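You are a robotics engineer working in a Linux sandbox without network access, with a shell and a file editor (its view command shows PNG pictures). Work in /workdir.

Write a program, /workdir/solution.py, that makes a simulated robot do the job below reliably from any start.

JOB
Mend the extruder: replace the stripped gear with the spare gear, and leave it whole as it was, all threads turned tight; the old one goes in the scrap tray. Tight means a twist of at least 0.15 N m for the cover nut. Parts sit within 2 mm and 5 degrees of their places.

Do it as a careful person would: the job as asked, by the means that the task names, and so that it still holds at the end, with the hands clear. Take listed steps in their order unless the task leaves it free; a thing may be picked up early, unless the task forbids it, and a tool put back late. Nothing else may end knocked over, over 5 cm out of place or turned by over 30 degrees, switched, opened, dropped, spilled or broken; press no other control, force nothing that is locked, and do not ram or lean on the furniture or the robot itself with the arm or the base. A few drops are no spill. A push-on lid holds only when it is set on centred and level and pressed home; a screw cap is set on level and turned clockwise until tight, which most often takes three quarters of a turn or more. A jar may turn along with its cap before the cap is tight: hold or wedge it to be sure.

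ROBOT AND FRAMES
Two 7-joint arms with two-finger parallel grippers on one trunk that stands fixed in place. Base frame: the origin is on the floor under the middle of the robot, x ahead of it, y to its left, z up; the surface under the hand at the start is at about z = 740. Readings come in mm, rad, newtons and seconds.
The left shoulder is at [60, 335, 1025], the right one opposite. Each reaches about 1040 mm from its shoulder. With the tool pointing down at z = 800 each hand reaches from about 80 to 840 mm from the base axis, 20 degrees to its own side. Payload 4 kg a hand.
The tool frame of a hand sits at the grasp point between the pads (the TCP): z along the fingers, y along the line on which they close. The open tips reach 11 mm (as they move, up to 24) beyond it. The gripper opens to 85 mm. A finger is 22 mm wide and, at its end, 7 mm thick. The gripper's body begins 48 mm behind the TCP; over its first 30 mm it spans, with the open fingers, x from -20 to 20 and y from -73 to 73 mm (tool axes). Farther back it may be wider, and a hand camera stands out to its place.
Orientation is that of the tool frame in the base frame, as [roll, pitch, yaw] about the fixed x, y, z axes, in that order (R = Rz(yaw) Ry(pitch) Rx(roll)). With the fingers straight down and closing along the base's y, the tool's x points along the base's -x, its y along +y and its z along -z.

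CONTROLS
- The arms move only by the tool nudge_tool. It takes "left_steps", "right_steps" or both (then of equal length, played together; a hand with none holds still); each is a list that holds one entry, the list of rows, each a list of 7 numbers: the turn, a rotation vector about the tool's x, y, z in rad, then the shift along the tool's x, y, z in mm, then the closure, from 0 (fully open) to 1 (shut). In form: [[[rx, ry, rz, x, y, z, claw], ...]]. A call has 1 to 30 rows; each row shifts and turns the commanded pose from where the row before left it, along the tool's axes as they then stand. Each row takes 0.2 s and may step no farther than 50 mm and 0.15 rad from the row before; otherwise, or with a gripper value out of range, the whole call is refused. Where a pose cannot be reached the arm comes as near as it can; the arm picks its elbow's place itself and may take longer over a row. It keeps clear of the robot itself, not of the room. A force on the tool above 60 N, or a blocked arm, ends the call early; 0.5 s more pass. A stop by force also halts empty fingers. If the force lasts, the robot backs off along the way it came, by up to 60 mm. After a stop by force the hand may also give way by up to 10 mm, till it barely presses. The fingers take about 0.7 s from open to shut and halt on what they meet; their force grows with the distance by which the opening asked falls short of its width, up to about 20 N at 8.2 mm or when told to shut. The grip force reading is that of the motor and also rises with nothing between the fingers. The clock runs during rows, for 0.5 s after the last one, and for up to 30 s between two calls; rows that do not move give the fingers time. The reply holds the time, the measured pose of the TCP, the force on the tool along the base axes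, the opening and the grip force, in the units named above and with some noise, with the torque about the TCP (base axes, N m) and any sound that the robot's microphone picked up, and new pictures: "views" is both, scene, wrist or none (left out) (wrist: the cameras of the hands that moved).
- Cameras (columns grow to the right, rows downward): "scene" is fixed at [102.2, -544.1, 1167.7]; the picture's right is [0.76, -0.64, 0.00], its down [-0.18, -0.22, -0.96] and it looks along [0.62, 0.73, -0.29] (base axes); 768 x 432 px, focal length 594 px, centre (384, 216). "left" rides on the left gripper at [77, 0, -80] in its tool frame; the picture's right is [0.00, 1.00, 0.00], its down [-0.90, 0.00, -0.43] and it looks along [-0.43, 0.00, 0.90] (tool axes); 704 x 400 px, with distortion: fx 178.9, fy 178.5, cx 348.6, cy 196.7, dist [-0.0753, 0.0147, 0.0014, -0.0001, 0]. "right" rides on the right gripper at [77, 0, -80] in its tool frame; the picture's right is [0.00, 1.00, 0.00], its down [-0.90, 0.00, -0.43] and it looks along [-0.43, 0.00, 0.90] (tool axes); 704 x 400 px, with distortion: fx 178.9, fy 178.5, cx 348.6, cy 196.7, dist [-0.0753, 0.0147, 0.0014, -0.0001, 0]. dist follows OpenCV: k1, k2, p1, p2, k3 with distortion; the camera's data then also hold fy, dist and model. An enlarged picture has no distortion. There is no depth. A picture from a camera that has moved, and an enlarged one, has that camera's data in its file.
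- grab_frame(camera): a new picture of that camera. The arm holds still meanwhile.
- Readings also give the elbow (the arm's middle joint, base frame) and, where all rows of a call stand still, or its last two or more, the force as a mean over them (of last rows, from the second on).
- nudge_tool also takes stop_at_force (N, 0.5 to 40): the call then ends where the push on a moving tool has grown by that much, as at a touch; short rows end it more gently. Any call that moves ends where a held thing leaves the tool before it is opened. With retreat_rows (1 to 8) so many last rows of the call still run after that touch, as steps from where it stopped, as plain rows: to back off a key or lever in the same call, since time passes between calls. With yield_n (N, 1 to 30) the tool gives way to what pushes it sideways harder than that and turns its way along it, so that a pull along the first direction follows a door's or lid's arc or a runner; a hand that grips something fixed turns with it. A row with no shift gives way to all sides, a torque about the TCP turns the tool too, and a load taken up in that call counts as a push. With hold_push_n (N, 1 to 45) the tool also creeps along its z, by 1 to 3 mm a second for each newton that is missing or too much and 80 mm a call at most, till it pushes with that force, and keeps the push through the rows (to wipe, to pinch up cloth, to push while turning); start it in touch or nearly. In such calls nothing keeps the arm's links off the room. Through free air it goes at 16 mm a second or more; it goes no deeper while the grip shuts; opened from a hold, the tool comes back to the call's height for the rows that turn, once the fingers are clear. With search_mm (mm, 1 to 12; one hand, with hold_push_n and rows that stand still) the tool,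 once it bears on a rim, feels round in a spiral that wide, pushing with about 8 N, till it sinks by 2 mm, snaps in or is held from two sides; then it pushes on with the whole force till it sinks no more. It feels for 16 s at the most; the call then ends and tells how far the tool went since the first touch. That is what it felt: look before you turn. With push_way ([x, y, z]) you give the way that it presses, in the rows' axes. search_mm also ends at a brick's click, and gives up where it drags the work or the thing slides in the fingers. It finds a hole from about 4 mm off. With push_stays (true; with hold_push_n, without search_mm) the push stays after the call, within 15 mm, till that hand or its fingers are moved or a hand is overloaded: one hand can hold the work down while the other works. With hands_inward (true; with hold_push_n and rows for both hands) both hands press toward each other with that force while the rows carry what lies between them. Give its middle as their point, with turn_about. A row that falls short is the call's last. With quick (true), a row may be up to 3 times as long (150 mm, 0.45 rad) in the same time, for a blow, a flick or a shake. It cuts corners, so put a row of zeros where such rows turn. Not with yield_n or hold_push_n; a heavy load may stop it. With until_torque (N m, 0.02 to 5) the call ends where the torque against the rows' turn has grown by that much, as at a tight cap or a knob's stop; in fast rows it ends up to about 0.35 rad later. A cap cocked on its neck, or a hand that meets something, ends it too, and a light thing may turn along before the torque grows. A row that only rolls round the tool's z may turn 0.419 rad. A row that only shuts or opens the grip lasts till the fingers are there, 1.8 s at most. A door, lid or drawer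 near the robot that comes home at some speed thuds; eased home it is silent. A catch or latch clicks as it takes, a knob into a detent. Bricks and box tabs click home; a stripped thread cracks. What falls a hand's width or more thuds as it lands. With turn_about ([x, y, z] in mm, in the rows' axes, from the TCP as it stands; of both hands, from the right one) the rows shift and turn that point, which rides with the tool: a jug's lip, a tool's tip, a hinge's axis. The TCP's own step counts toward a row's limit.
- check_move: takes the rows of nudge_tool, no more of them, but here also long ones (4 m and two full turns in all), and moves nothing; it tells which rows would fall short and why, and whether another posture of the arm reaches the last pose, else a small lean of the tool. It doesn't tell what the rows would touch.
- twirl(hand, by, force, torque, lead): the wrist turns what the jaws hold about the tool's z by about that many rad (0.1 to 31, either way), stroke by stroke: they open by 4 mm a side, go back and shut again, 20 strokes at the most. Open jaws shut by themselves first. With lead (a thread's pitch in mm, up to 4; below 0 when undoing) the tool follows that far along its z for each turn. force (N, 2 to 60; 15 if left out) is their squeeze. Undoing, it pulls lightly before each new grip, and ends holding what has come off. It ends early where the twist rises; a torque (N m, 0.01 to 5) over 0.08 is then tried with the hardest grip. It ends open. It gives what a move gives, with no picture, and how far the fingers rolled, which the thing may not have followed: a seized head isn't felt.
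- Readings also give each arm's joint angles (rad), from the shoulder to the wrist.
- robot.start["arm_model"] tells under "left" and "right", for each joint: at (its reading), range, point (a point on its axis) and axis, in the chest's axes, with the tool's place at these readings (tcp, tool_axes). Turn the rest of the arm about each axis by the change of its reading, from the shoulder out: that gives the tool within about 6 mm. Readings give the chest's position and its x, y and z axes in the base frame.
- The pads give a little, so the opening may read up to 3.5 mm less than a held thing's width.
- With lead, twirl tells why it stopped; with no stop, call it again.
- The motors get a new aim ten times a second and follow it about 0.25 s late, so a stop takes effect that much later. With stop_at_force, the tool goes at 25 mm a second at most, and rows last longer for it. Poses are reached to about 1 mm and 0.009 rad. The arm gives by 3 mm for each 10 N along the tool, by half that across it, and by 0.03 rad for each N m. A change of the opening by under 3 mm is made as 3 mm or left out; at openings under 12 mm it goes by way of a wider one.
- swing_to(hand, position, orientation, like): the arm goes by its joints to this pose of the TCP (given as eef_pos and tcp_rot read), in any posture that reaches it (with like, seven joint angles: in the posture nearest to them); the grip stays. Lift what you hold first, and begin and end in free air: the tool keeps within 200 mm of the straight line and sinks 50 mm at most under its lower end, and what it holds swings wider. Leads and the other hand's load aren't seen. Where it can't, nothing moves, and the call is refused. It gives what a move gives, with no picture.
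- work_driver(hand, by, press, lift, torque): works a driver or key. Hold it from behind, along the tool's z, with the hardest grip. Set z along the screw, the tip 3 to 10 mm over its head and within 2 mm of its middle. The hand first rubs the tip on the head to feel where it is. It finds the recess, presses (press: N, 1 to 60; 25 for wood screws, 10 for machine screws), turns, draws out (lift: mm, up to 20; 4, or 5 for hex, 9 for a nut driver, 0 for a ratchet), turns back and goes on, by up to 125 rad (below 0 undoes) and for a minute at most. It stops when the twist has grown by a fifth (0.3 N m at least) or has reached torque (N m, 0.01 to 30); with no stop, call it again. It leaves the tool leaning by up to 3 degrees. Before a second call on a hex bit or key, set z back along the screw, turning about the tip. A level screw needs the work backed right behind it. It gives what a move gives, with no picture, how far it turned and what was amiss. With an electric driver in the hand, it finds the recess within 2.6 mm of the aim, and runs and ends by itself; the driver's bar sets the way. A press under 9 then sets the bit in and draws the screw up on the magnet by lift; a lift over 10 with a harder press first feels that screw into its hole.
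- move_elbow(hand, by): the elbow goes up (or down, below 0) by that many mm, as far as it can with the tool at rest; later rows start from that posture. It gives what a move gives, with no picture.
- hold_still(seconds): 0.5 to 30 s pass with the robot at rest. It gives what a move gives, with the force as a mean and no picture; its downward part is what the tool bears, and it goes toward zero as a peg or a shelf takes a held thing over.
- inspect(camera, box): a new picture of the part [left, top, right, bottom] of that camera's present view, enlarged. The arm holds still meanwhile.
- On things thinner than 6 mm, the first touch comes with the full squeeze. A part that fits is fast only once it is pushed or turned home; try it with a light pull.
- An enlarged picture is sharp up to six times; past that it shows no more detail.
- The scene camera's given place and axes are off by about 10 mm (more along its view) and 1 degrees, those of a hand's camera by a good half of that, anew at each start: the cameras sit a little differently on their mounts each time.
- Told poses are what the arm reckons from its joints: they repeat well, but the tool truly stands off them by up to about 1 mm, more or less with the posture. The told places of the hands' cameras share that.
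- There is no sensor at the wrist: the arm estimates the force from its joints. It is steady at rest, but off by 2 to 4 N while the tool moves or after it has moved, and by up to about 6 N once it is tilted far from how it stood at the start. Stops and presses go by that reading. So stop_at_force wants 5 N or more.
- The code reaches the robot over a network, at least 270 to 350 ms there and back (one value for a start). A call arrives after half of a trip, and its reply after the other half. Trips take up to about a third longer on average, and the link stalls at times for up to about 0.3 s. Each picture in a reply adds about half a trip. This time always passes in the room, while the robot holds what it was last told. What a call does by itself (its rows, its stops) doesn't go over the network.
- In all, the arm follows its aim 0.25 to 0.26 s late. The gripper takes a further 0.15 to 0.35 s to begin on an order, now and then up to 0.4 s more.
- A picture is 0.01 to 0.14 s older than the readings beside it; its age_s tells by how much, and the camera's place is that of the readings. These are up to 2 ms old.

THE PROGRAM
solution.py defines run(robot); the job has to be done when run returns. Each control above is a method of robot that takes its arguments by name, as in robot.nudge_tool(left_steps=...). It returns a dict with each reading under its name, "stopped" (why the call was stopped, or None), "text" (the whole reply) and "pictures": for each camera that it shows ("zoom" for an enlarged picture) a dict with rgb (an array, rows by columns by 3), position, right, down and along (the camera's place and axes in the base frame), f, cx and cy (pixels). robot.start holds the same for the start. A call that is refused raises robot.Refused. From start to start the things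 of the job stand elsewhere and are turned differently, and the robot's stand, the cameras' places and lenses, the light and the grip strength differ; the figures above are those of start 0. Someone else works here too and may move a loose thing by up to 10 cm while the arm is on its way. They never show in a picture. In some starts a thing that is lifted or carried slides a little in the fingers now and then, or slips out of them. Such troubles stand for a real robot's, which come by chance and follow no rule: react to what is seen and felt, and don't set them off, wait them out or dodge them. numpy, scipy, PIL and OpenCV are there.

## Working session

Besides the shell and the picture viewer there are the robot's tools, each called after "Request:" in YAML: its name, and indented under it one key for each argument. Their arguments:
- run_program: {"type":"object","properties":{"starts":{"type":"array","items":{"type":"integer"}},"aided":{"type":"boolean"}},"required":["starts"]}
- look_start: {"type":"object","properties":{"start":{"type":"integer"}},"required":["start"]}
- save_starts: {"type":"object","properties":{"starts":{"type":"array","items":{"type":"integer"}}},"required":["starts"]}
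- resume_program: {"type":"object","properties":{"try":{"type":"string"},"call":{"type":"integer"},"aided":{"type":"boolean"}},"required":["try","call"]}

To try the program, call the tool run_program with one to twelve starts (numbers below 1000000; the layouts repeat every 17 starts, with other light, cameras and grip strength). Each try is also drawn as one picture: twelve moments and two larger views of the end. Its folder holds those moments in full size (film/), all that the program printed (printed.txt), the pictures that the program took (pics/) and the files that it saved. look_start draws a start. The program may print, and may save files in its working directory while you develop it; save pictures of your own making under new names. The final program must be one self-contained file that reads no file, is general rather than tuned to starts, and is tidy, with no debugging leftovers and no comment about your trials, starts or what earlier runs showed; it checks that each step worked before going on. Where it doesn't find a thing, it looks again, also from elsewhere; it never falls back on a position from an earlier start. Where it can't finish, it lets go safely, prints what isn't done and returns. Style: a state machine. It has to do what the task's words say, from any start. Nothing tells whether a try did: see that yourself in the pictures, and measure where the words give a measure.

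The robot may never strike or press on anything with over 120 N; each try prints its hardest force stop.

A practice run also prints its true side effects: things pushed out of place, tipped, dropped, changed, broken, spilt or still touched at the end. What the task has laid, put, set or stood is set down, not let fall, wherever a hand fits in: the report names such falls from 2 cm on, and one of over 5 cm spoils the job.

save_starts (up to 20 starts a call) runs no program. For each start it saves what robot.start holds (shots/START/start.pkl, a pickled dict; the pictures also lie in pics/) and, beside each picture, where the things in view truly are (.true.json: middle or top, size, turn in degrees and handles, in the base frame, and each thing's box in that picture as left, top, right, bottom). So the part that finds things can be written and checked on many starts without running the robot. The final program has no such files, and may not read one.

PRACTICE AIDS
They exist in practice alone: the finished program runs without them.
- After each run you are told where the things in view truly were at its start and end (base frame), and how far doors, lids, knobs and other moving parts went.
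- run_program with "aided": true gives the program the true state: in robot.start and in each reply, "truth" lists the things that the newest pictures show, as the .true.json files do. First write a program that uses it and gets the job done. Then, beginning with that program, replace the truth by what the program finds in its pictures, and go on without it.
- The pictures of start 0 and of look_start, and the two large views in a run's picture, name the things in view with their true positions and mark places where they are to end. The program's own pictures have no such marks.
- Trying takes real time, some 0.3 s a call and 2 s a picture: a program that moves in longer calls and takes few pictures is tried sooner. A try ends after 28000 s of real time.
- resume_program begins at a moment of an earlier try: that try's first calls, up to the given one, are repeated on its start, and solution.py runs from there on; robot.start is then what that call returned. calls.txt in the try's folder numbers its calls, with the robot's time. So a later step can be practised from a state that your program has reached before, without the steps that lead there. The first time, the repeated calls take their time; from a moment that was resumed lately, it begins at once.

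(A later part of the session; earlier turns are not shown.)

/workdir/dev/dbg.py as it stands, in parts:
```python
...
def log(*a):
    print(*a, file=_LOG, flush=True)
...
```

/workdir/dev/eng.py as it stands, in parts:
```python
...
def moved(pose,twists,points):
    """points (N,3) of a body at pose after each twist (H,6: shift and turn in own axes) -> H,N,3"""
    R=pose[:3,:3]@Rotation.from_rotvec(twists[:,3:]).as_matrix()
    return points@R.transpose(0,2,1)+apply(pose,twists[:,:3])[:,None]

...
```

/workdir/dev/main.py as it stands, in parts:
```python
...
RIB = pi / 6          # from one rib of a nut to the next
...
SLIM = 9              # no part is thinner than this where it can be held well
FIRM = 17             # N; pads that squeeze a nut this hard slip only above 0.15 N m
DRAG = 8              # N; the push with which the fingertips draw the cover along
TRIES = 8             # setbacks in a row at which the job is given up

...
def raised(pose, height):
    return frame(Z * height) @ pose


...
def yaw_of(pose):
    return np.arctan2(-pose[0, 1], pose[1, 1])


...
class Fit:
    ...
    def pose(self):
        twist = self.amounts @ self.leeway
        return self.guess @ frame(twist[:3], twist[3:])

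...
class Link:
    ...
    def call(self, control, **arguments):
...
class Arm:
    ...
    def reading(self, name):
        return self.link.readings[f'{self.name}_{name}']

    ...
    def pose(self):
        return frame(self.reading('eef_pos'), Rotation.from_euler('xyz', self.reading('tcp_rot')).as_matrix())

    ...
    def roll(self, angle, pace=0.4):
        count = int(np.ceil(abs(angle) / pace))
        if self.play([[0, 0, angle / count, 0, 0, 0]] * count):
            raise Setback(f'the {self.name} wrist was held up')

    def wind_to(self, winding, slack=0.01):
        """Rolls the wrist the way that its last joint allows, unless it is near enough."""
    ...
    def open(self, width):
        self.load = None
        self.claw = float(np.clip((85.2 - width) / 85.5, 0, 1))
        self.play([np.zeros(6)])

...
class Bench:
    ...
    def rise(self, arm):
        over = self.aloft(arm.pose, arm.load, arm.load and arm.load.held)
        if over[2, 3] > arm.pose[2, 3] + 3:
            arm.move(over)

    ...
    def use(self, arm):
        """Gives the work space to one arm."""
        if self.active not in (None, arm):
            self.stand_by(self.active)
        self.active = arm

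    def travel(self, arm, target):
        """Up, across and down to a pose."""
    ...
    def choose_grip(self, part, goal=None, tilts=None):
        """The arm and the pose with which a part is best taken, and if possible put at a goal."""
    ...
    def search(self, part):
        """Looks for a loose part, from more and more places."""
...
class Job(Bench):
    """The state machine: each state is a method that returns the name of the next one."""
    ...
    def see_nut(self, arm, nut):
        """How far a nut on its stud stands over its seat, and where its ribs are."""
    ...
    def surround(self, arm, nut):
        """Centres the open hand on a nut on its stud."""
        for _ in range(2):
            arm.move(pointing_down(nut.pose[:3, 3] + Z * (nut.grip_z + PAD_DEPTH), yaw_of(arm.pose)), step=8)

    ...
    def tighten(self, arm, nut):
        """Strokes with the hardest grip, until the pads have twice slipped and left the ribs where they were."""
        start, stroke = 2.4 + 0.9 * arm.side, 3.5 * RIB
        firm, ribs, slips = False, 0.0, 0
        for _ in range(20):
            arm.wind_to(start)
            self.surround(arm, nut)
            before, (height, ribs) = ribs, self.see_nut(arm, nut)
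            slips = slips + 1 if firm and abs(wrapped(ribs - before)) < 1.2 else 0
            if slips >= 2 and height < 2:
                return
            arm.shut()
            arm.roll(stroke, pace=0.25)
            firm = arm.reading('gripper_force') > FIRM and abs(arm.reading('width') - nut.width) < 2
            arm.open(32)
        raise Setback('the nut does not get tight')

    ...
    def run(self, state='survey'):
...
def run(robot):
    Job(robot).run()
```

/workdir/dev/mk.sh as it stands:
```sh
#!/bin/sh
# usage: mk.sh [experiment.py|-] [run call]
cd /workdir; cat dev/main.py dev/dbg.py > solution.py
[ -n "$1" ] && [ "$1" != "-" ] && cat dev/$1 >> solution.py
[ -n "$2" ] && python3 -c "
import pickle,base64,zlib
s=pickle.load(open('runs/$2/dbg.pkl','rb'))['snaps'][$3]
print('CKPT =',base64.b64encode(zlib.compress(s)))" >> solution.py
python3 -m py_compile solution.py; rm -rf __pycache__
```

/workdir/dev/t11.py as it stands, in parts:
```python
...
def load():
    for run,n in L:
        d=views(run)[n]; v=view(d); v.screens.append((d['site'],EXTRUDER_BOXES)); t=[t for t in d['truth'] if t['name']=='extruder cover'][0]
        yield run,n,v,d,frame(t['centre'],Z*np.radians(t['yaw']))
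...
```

Request:
resume_program:
  try: "045_start70"
  call: 365
  aided: true

```text
start 70: the program ran to its end; ended at 1844 s after 434 calls; force stops 0; side effects: none; picture: runs/052_start70/film.png
truly, at the start (base frame, mm): spare gear middle [706.0, -243.0, 759.0], turned 172.0 degrees; extruder cover middle [631.0, -126.0, 825.0], turned -90.0 degrees; cover nut middle [631.0, -81.0, 837.0], turned -90.0 degrees; cover nut middle [631.0, -171.0, 837.0], turned -90.0 degrees; stripped gear middle [631.0, -136.0, 808.0], turned -84.0 degrees; scrap tray top [631.0, 89.0, 744.0], turned 90.0 degrees; yellow fuse middle [605.0, -424.0, 756.0], turned -90.0 degrees; scrap tray middle [631.0, 89.0, 749.0], turned -90.0 degrees; red fuse middle [605.0, -469.0, 756.0], turned -90.0 degrees; blue motor driver middle [657.0, -424.0, 759.0], turned -90.0 degrees; gold motor driver middle [657.0, -469.0, 759.0], turned -90.0 degrees; wireless module middle [605.0, -514.0, 754.0], turned -90.0 degrees; blue motor driver middle [657.0, -514.0, 759.0], turned -90.0 degrees; blue motor driver middle [657.0, -559.0, 759.0], turned -90.0 degrees
truly, at the end (base frame, mm): spare gear middle [631.0, -136.0, 808.0], turned 156.0 degrees; extruder cover middle [631.0, -126.0, 825.0], turned -90.0 degrees; cover nut middle [631.0, -81.0, 837.0], turned -111.0 degrees; cover nut middle [631.0, -171.0, 837.0], turned -125.0 degrees; stripped gear middle [631.0, 90.0, 763.0], turned -50.0 degrees; scrap tray top [631.0, 89.0, 744.0], turned 90.0 degrees; extruder leaflet middle [894.0, -135.0, 873.0], turned -93.0 degrees; blue motor driver middle [657.0, -424.0, 759.0], turned -90.0 degrees; yellow fuse middle [605.0, -424.0, 756.0], turned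 -90.0 degrees; scrap tray middle [631.0, 89.0, 749.0], turned -90.0 degrees; gold motor driver middle [657.0, -469.0, 759.0], turned -90.0 degrees; red fuse middle [605.0, -469.0, 756.0], turned -90.0 degrees; blue motor driver middle [657.0, -514.0, 759.0], turned -90.0 degrees; wireless module middle [605.0, -514.0, 754.0], turned -90.0 degrees; blue motor driver middle [657.0, -559.0, 759.0], turned -90.0 degrees
open mean -0.150 nut -112.0
shut mean -0.168 nut -115.0
open mean -0.288 nut -115.0
shut mean -0.127 nut -117.0
open mean -0.271 nut -117.0
shut mean -0.070 nut -120.0
until 0.1 open [0.29, 0.28, None] shut [0.03, 0.03, 0.04] nut -119.0
until 0.15 open [None, None, 0.89] shut [None, 0.06, 1.43] nut -121.0
until 0.2 open [None, 1.04, None] shut [0.4, 0.19, 0.38] nut -121.0
until 0.25 open [None, None, 1.58] shut [0.44, 0.33, 0.12] nut -121.0
until 0.3 open [None, None, None] shut [0.91, 0.76, 0.52] nut -122.0
until 0.35 open [None, None, None] shut [1.3, 0.87, None] nut -124.0
until 0.4 open [None, None, None] shut [None, None, None] nut -125.0
clock 1843.6 calls 799 pics 14 cpu 1
```

```bash
cd /workdir && python3 - <<'EOF'
import glob,re,pickle
import numpy as np
out=[]
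for d in sorted(glob.glob('runs/04[5-8]_*')+['runs/050_start112']):
    L=open(d+'/log.txt').read().split('\n')
    seqs=[];cur=None
    for i,l in enumerate(L):
        if 'run_down>twirl' in l: cur=None
        if 'tighten>wind_to' in l or 'tighten>surround' in l:
            if cur is None: cur=dict(ribs=[],F=[],arm=l.split()[2]); seqs.append(cur)
        if 'NUT height' in l and cur is not None: cur['ribs'].append(float(l.split()[-1]))
        if 'tighten>roll' in l: cur['F'].append(float(re.search(r' w \S+ (\S+) J',l).group(1)))
    s=int(d.split('start')[1])
    out.append((np.mean([f for q in seqs for f in q['F']]),s,s%17,[(q['arm'],[round((-r)%30) for r in q['ribs']]) for q in seqs]))
for o in sorted(out): print('%.1f'%o[0],*o[1:])
EOF
python3 - <<'EOF'
import pickle,numpy as np
d=pickle.load(open('/workdir/runs/052_start70/torque.pkl','rb'))
np.set_printoptions(precision=2,suppress=True,linewidth=220)
for shut,rows,a in d['sweeps']:
    r=np.array(rows); print(shut,a,r[:,1]); 
    if shut: print('     w',r[:,2]); print('     F',r[:,3])
EOF
```

```text
20.8 70 2 [('r', [28, 20, 20, 22, 0]), ('r', [29, 19, 20, 22])]
21.0 110 8 [('r', [28, 22, 22, 22, 29]), ('r', [28, 21, 22, 24])]
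22.6 100 15 [('r', [27, 23, 23, 30]), ('r', [29, 26, 26])]
22.8 87 2 [('r', [28, 24, 25, 29]), ('r', [28, 24, 26])]
22.9 99 14 [('r', [28, 20, 22, 23, 2]), ('l', [30, 25, 25])]
22.9 96 11 [('r', [29, 24, 26, 1]), ('l', [2, 24, 26, 26])]
23.6 91 6 [('r', [29, 24, 26, 30]), ('r', [28, 25, 25])]
24.6 89 4 [('r', [1, 26, 26, 2]), ('l', [0, 0, 2])]
25.5 88 3 [('r', [27, 26, 27, 0]), ('r', [28, 25, 27])]
25.8 78 10 [('r', [28, 26, 26, 2]), ('l', [2, 28, 29])]
25.9 112 10 [('r', [29, 25, 26, 2]), ('l', [0, 27, 30])]
26.5 73 5 [('r', [27, 28, 28, 29]), ('r', [29, 27, 28])]
27.6 65 14 [('r', [28, 29, 1, 1]), ('l', [30, 3, 4])]
27.9 111 9 [('r', [27, 29, 1, 30]), ('r', [29, 3, 4])]
29.4 86 1 [('r', [28, 4, 4, 4, 29]), ('r', [29, 2, 3])]
29.5 76 8 [('r', [29, 1, 3, 30]), ('r', [28, 3, 4])]
29.7 82 14 [('l', [30, 29, 0, 1]), ('l', [2, 2, 3])]
29.9 77 9 [('r', [28, 28, 29, 29]), ('r', [27, 27, 28])]
29.9 101 16 [('r', [28, 2, 4, 29]), ('r', [27, 0, 1])]
29.9 79 11 [('r', [29, 26, 26, 1]), ('l', [1, 28, 30])]
32.6 67 16 [('r', [28, 5, 7, 7, 0]), ('r', [29, 6, 7, 8])]
32.6 104 2 [('r', [29, 6, 7, 8, 29]), ('r', [29, 5, 7, 8])]
34.0 84 16 [('r', [26, 28, 30, 30]), ('r', [27, 4, 5, 6])]
34.4 109 7 [('r', [29, 5, 9, 9, 2]), ('l', [29, 9, 10, 11])]
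34.9 98 13 [('r', [29, 7, 9, 9, 2]), ('l', [0, 10, 12, 13])]
35.6 107 5 [('r', [29, 8, 10, 11, 30]), ('r', [28, 9, 10, 11])]
35.7 74 6 [('r', [30, 8, 10, 11, 0]), ('r', [29, 11, 13, 14])]
35.7 93 8 [('r', [30, 1, 7, 0]), ('r', [29, 3, 6])]
36.8 64 13 [('r', [29, 5, 6, 7, 2]), ('l', [1, 7, 9, 9])]
36.8 66 15 [('r', [28, 8, 9, 10, 30]), ('r', [28, 8, 9, 10])]
36.8 108 6 [('r', [29, 6, 8, 10, 2]), ('r', [29, 9, 14, 15])]
36.9 72 4 [('r', [28, 29, 0, 3]), ('l', [0, 6, 7])]
37.5 71 3 [('r', [29, 9, 11, 11, 29]), ('r', [29, 10, 13, 13])]
37.8 68 0 [('r', [0, 8, 9, 9, 2]), ('l', [30, 9, 16, 16, 18])]
38.5 80 12 [('r', [29, 9, 12, 12, 29]), ('r', [29, 7, 10, 10])]
38.5 97 12 [('r', [28, 5, 7, 9, 29]), ('r', [28, 4, 5, 6])]
38.6 106 4 [('r', [29, 12, 13, 13, 7]), ('l', [4, 20, 21, 22])]
38.7 83 15 [('r', [28, 9, 10, 12, 30]), ('r', [29, 9, 10, 10])]
38.8 95 10 [('r', [29, 5, 7, 6, 1]), ('l', [2, 7, 8])]
38.9 90 5 [('r', [29, 3, 6, 29]), ('r', [28, 5, 5, 6])]
38.9 103 1 [('r', [29, 10, 10, 11, 29]), ('r', [29, 7, 7, 9])]
39.6 85 0 [('r', [29, 2, 5, 2]), ('l', [1, 11, 12, 18, 19, 20])]
39.9 102 0 [('r', [30, 6, 9, 10, 5]), ('l', [2, 16, 18, 18])]
40.5 105 3 [('r', [29, 6, 8, 11, 29]), ('r', [29, 7, 8, 10])]
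40.6 69 1 [('r', [29, 5, 7, 9, 30]), ('r', [29, 7, 7, 8])]
40.9 94 9 [('r', [28, 14, 14, 14, 30]), ('r', [30, 11, 13, 19])]
43.7 75 7 [('r', [29, 13, 16, 25, 27, 27, 1]), ('l', [29, 16, 18, 20])]
43.8 81 13 [('r', [30, 16, 19, 19, 0]), ('l', [29, 18, 20, 21])]
43.9 92 7 [('r', [0, 17, 20, 22, 0]), ('l', [0, 22, 22, 23])]
0 -112.0 [-0.18 -0.18 -0.09 -0.1   0.05  0.01 -0.07 -0.09 -0.12 -0.14 -0.09 -0.1  -0.16 -0.15 -0.22 -0.15 -0.19 -0.22 -0.19 -0.2  -0.29 -0.25 -0.23 -0.25]
1 -115.0 [-0.18 -0.25 -0.25 -0.27 -0.26 -0.17 -0.16 -0.15 -0.22 -0.17 -0.17 -0.13 -0.18 -0.09 -0.06 -0.07 -0.08 -0.15 -0.11 -0.09 -0.26 -0.2  -0.2  -0.16]
     w [22.  22.  21.6 21.6 21.6 22.  22.  22.  21.6 21.6 21.6 22.  22.  22.  22.  21.6 21.6 21.6 22.  22.  22.  21.6 21.6 21.6]
     F [20.6 21.1 20.9 20.8 20.5 20.5 21.1 20.1 21.  21.  21.5 20.9 21.  21.4 20.1 20.7 20.7 20.9 20.6 20.6 20.9 20.5 21.1 20.3]
0 -115.0 [-0.36 -0.31 -0.14 -0.17 -0.23 -0.23 -0.24 -0.32 -0.22 -0.37 -0.38 -0.45 -0.38 -0.35 -0.24 -0.4  -0.36 -0.35 -0.23 -0.23 -0.21 -0.29 -0.25 -0.2 ]
1 -117.0 [-0.07 -0.08 -0.13 -0.07  0.   -0.02 -0.01 -0.08 -0.1  -0.24 -0.14 -0.2  -0.15 -0.17 -0.21 -0.15 -0.16 -0.12 -0.14 -0.25 -0.11 -0.14 -0.15 -0.15]
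     w [22.  22.  22.  21.6 21.6 21.6 22.  22.  22.  21.6 21.6 21.6 22.  22.  22.  21.6 21.6 21.6 22.  22.  22.  22.  21.6 21.6]
     F [20.7 21.2 21.2 20.3 20.4 20.9 20.6 20.9 21.  20.3 20.6 20.9 20.9 20.8 20.9 21.  20.9 20.5 20.7 21.  20.8 21.  20.8 21.3]
0 -117.0 [-0.19 -0.2  -0.24 -0.23 -0.33 -0.27 -0.35 -0.27 -0.27 -0.2  -0.23 -0.27 -0.26 -0.34 -0.34 -0.33 -0.25 -0.33 -0.36 -0.27 -0.24 -0.18 -0.24 -0.31]
1 -120.0 [ 0.02 -0.09 -0.04  0.03 -0.09  0.03  0.08 -0.05 -0.07 -0.17 -0.18 -0.1  -0.11 -0.17 -0.16 -0.27 -0.14  0.07  0.1  -0.03 -0.06 -0.16 -0.06 -0.06]
     w [22.  22.  22.  22.  21.6 21.6 21.6 22.  22.  22.  21.6 21.6 21.6 22.  22.  22.  21.6 21.6 21.6 22.  22.  22.  21.6 21.6]
     F [21.3 20.4 21.1 21.1 20.9 20.8 21.2 20.8 21.2 20.7 20.6 21.1 21.  21.9 20.9 21.1 20.2 20.5 20.8 20.7 21.6 21.  20.8 21. ]
```

```bash
cd /workdir && cat > dev/x10.py <<'EOF'

def experiment(job, state):
    link = job.link
    def angle(arm, nut):
        h, r = job.see_nut(arm, nut)
        c = [t for t in link.truth if t['name'] == 'cover nut' and norm(np.array(t['centre'])[:2] - nut.pose[:2, 3]) < 10]
        return (int(c[0]['yaw']) if c else None, round(float(-np.degrees(r) / 12 % 30), 1), round(link.readings['clock'] - t0))
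    for nut, pace, count in zip(job.nuts, PACES, COUNTS):
        arm, tool = job.choose_grip(nut, tilts=(0.0,))
        job.use(arm); job.rise(arm); arm.open(nut.opening); job.travel(arm, raised(tool, 30))
        t0 = link.readings['clock']
        job.see_nut(arm, nut); out = []
        for k in range(count):
            arm.wind_to(2.4 + 0.9 * arm.side); job.surround(arm, nut)
            out.append(angle(arm, nut))
            arm.shut(); arm.roll(3.5 * RIB, pace=pace); f = arm.reading('gripper_force'); arm.open(32)
        print(arm.name, 'pace', pace, 'F', f, out)
        job.rise(arm)
PACES, COUNTS = (0.25, 0.0204), (13, 9)
EOF
sh dev/mk.sh x10.py 045_start70 365
```

```text
(no output)
```

Request:
resume_program:
  try: "045_start70"
  call: 365
  aided: true

```text
start 70: the program ran to its end; ended at 1669 s after 205 calls; force stops 0; side effects: none; picture: runs/053_start70/film.png
truly, at the start (base frame, mm): spare gear middle [706.0, -243.0, 759.0], turned 172.0 degrees; extruder cover middle [631.0, -126.0, 825.0], turned -90.0 degrees; cover nut middle [631.0, -81.0, 837.0], turned -90.0 degrees; cover nut middle [631.0, -171.0, 837.0], turned -90.0 degrees; stripped gear middle [631.0, -136.0, 808.0], turned -84.0 degrees; scrap tray top [631.0, 89.0, 744.0], turned 90.0 degrees; yellow fuse middle [605.0, -424.0, 756.0], turned -90.0 degrees; scrap tray middle [631.0, 89.0, 749.0], turned -90.0 degrees; red fuse middle [605.0, -469.0, 756.0], turned -90.0 degrees; blue motor driver middle [657.0, -424.0, 759.0], turned -90.0 degrees; gold motor driver middle [657.0, -469.0, 759.0], turned -90.0 degrees; wireless module middle [605.0, -514.0, 754.0], turned -90.0 degrees; blue motor driver middle [657.0, -514.0, 759.0],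 turned -90.0 degrees; blue motor driver middle [657.0, -559.0, 759.0], turned -90.0 degrees
truly, at the end (base frame, mm): spare gear middle [631.0, -136.0, 808.0], turned 156.0 degrees; extruder cover middle [631.0, -126.0, 825.0], turned -90.0 degrees; cover nut middle [631.0, -81.0, 837.0], turned -132.0 degrees; cover nut middle [631.0, -171.0, 837.0], turned -118.0 degrees; stripped gear middle [631.0, 90.0, 763.0], turned -50.0 degrees; scrap tray top [631.0, 89.0, 744.0], turned 90.0 degrees; scrap tray middle [631.0, 89.0, 749.0], turned -90.0 degrees; extruder leaflet middle [894.0, -135.0, 873.0], turned -93.0 degrees; blue motor driver middle [657.0, -424.0, 759.0], turned -90.0 degrees; yellow fuse middle [605.0, -424.0, 756.0], turned -90.0 degrees; gold motor driver middle [657.0, -469.0, 759.0], turned -90.0 degrees; red fuse middle [605.0, -469.0, 756.0], turned -90.0 degrees
right pace 0.25 F 20.8 [(-112, 21.6, 7), (-112, 22.7, 19), (-113, 22.4, 30), (-113, 23.1, 42), (-114, 24.1, 53), (-115, 25.6, 65), (-115, 24.8, 77), (-116, 25.0, 88), (-116, 25.2, 100), (-116, 25.7, 112), (-117, 26.8, 123), (-117, 25.8, 135), (-118, 28.1, 149)]
right pace 0.0204 F 20.8 [(-112, 23.3, 8), (-116, 26.3, 37), (-119, 28.9, 67), (-122, 1.0, 98), (-124, 4.0, 128), (-126, 6.1, 158), (-128, 7.4, 188), (-130, 9.7, 217), (-131, 11.8, 247)]
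clock 1668.4 calls 570 pics 24 cpu 4
```

```bash
cd /workdir && grep "=== STATE screw_on" runs/045_start75/log.txt; cat > dev/x11.py <<'EOF'

def _tighten(job, arm, nut):
    link = job.link
    def angle():
        h, r = job.see_nut(arm, nut)
        c = [t for t in link.truth if t['name'] == 'cover nut' and norm(np.array(t['centre'])[:2] - nut.pose[:2, 3]) < 10]
        return int(c[0]['yaw']) if c else None
    def truth():
        r = link.call('grab_frame', camera=arm.name)
        c = [t for t in r['truth'] if t['name'] == 'cover nut' and norm(np.array(t['centre'])[:2] - nut.pose[:2, 3]) < 10]
        return int(c[0]['yaw']) if c else None
    T = lambda: arm.reading('ft_torque')[2]
    def chop(n=12, step=0.08):
        d = []; later = []
        for _ in range(n):
            arm.roll(-step, pace=0.041); a = T()
            arm.roll(step, pace=0.041); b = T()
            link.call('hold_still', seconds=0.5); later.append(T() - b)
            d.append((b - a) / 2)
        return 'half swing %.3f ± %.3f, change 0.8 s later %.3f' % (np.mean(d), np.std(d) / np.sqrt(n), np.mean(later))
    arm.wind_to(2.4 + 0.9 * arm.side); job.surround(arm, nut)
    print('start', angle(), 'open:', chop())
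    arm.shut(); arm.roll(-0.2, pace=0.041)
    for k in range(8):
        text = chop()
        print('nut', truth(), 'hand %.0f' % np.degrees(yaw_of(arm.pose)), 'F', arm.reading('gripper_force'), 'w', arm.reading('width'), text)
        arm.roll(0.16, pace=0.041)
    arm.open(32)
    out = []
    for k in range(14):
        arm.wind_to(2.4 + 0.9 * arm.side); job.surround(arm, nut); out.append(angle())
        arm.shut(); arm.roll(3.5 * RIB, pace=0.0204); arm.open(32)
    print('slow strokes', out, angle())
    job.rise(arm)
    raise SystemExit
def experiment(job, state):
    Job.tighten = _tighten
    try:
        job.run(state)
    except SystemExit:
        pass
EOF
ls -d runs/*start75
```

```text
=== STATE screw_on after call 228
=== STATE screw_on after call 319
=== STATE screw_on after call 393
runs/045_start75
```

```bash
cd /workdir && sh dev/mk.sh x11.py 045_start75 228
```

```text
(no output)
```

Request:
resume_program:
  try: "045_start75"
  call: 228
  aided: true

```text
start 75: the program ran to its end; ended at 1798 s after 536 calls; force stops 0; side effects: none; picture: runs/054_start75/film.png
truly, at the start (base frame, mm): spare gear middle [399.0, 96.0, 759.0], turned -85.0 degrees; extruder cover middle [581.0, 73.0, 825.0], turned -90.0 degrees; cover nut middle [581.0, 118.0, 837.0], turned -90.0 degrees; cover nut middle [581.0, 28.0, 837.0], turned -90.0 degrees; stripped gear middle [581.0, 63.0, 808.0], turned -84.0 degrees; scrap tray top [581.0, 289.0, 744.0], turned 90.0 degrees; scrap tray middle [581.0, 289.0, 749.0], turned -90.0 degrees; yellow fuse middle [555.0, -224.0, 756.0], turned -90.0 degrees; red fuse middle [555.0, -269.0, 756.0], turned -90.0 degrees; blue motor driver middle [607.0, -224.0, 759.0], turned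 -90.0 degrees; gold motor driver middle [607.0, -269.0, 759.0], turned -90.0 degrees; wireless module middle [555.0, -314.0, 754.0], turned -90.0 degrees; blue motor driver middle [607.0, -314.0, 759.0], turned -90.0 degrees; extruder leaflet middle [815.0, 202.0, 873.0], turned -94.0 degrees; blue motor driver middle [607.0, -359.0, 759.0], turned -90.0 degrees
truly, at the end (base frame, mm): spare gear middle [581.0, 63.0, 808.0], turned -60.0 degrees; extruder cover middle [582.0, 74.0, 825.0], turned -90.0 degrees; cover nut middle [487.0, 183.0, 747.0], turned 89.0 degrees; cover nut middle [581.0, 28.0, 837.0], turned 174.0 degrees; stripped gear middle [580.0, 288.0, 763.0], turned -108.0 degrees; scrap tray top [581.0, 288.0, 744.0], turned 90.0 degrees; blue motor driver middle [607.0, -224.0, 759.0], turned -90.0 degrees; yellow fuse middle [555.0, -224.0, 756.0], turned -90.0 degrees; extruder leaflet middle [815.0, 202.0, 873.0], turned -94.0 degrees; scrap tray middle [581.0, 288.0, 749.0], turned -90.0 degrees; gold motor driver middle [607.0, -269.0, 759.0], turned -90.0 degrees; red fuse middle [555.0, -269.0, 756.0], turned -90.0 degrees; blue motor driver middle [607.0, -314.0, 759.0], turned -90.0 degrees; wireless module middle [555.0, -314.0, 754.0], turned -90.0 degrees; blue motor driver middle [607.0, -359.0, 759.0], turned -90.0 degrees
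start -88 open: half swing 0.018 ± 0.012, change 0.8 s later 0.001
nut -76 hand -74 F 43.1 w 22.0 half swing 0.030 ± 0.009, change 0.8 s later -0.033
nut -86 hand -84 F 43.6 w 22.0 half swing 0.031 ± 0.012, change 0.8 s later -0.022
nut -96 hand -93 F 43.6 w 22.0 half swing 0.070 ± 0.010, change 0.8 s later -0.058
nut -107 hand -102 F 43.8 w 22.0 half swing 0.122 ± 0.017, change 0.8 s later -0.083
nut -123 hand -111 F 43.8 w 21.6 half swing 0.225 ± 0.018, change 0.8 s later -0.152
nut -131 hand -120 F 43.0 w 21.6 half swing 0.312 ± 0.015, change 0.8 s later -0.177
nut -139 hand -129 F 43.8 w 21.6 half swing 0.305 ± 0.014, change 0.8 s later -0.206
nut -141 hand -138 F 43.9 w 22.0 half swing 0.275 ± 0.012, change 0.8 s later -0.186
slow strokes [-141, -147, -152, -156, -160, -163, -167, -170, -173, -175, -177, -179, 179, 176] 174
clock 1797.9 calls 764 pics 24 cpu 6
```

```bash
cd /workdir && echo "sounds in 054:" && grep -i -c -E "crack|heard|sound" runs/054_start75/log.txt; python3 - <<'EOF'
p='dev/main.py'; s=open(p).read()
def sub(a,b):
    global s
    assert s.count(a)==1,(a,s.count(a)); s=s.replace(a,b)
sub("""FIRM = 17             # N; pads that squeeze a nut this hard slip only above 0.15 N m
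""","""FIRM = 17             # N; pads that squeeze a nut this hard slip only above 0.15 N m
STRONG = 30           # N; a weaker squeeze is given slow strokes, in which the nut yields farther
""")
sub('''"""Strokes with the hardest grip, until the pads have twice slipped and left the ribs where they were."""''',
    '''"""Strokes with the hardest grip, until the pads have slipped three times and the ribs have hardly moved."""''')
sub("if slips >= 2 and height < 2:","if slips >= 3 and height < 2:")
sub("arm.roll(stroke, pace=0.25)","arm.roll(stroke, pace=0.25 if arm.reading('gripper_force') > STRONG else 0.021)")
open(p,'w').write(s)
EOF
cp dev/main.py dev/main_v10.py; diff dev/main_v9.py dev/main.py; python3 dev/unused.py dev/main.py; cp dev/main.py solution.py; python3 -c "import ast;ast.parse(open('solution.py').read());print('ok')"; md5sum solution.py
```

```text
sounds in 054:
0
33a34
> STRONG = 30           # N; a weaker squeeze is given slow strokes, in which the nut yields farther
1579c1580
<         """Strokes with the hardest grip, until the pads have twice slipped and left the ribs where they were."""
---
>         """Strokes with the hardest grip, until the pads have slipped three times and the ribs have hardly moved."""
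1587c1588
<             if slips >= 2 and height < 2:
---
>             if slips >= 3 and height < 2:
1590c1591
<             arm.roll(stroke, pace=0.25)
---
>             arm.roll(stroke, pace=0.25 if arm.reading('gripper_force') > STRONG else 0.021)
unused defs: ['__init__']
unused attrs: []
likeness {'red', 'blue'}
longest line 120
ok
d0140c478d9c44507910b255bde23c3c  solution.py
```

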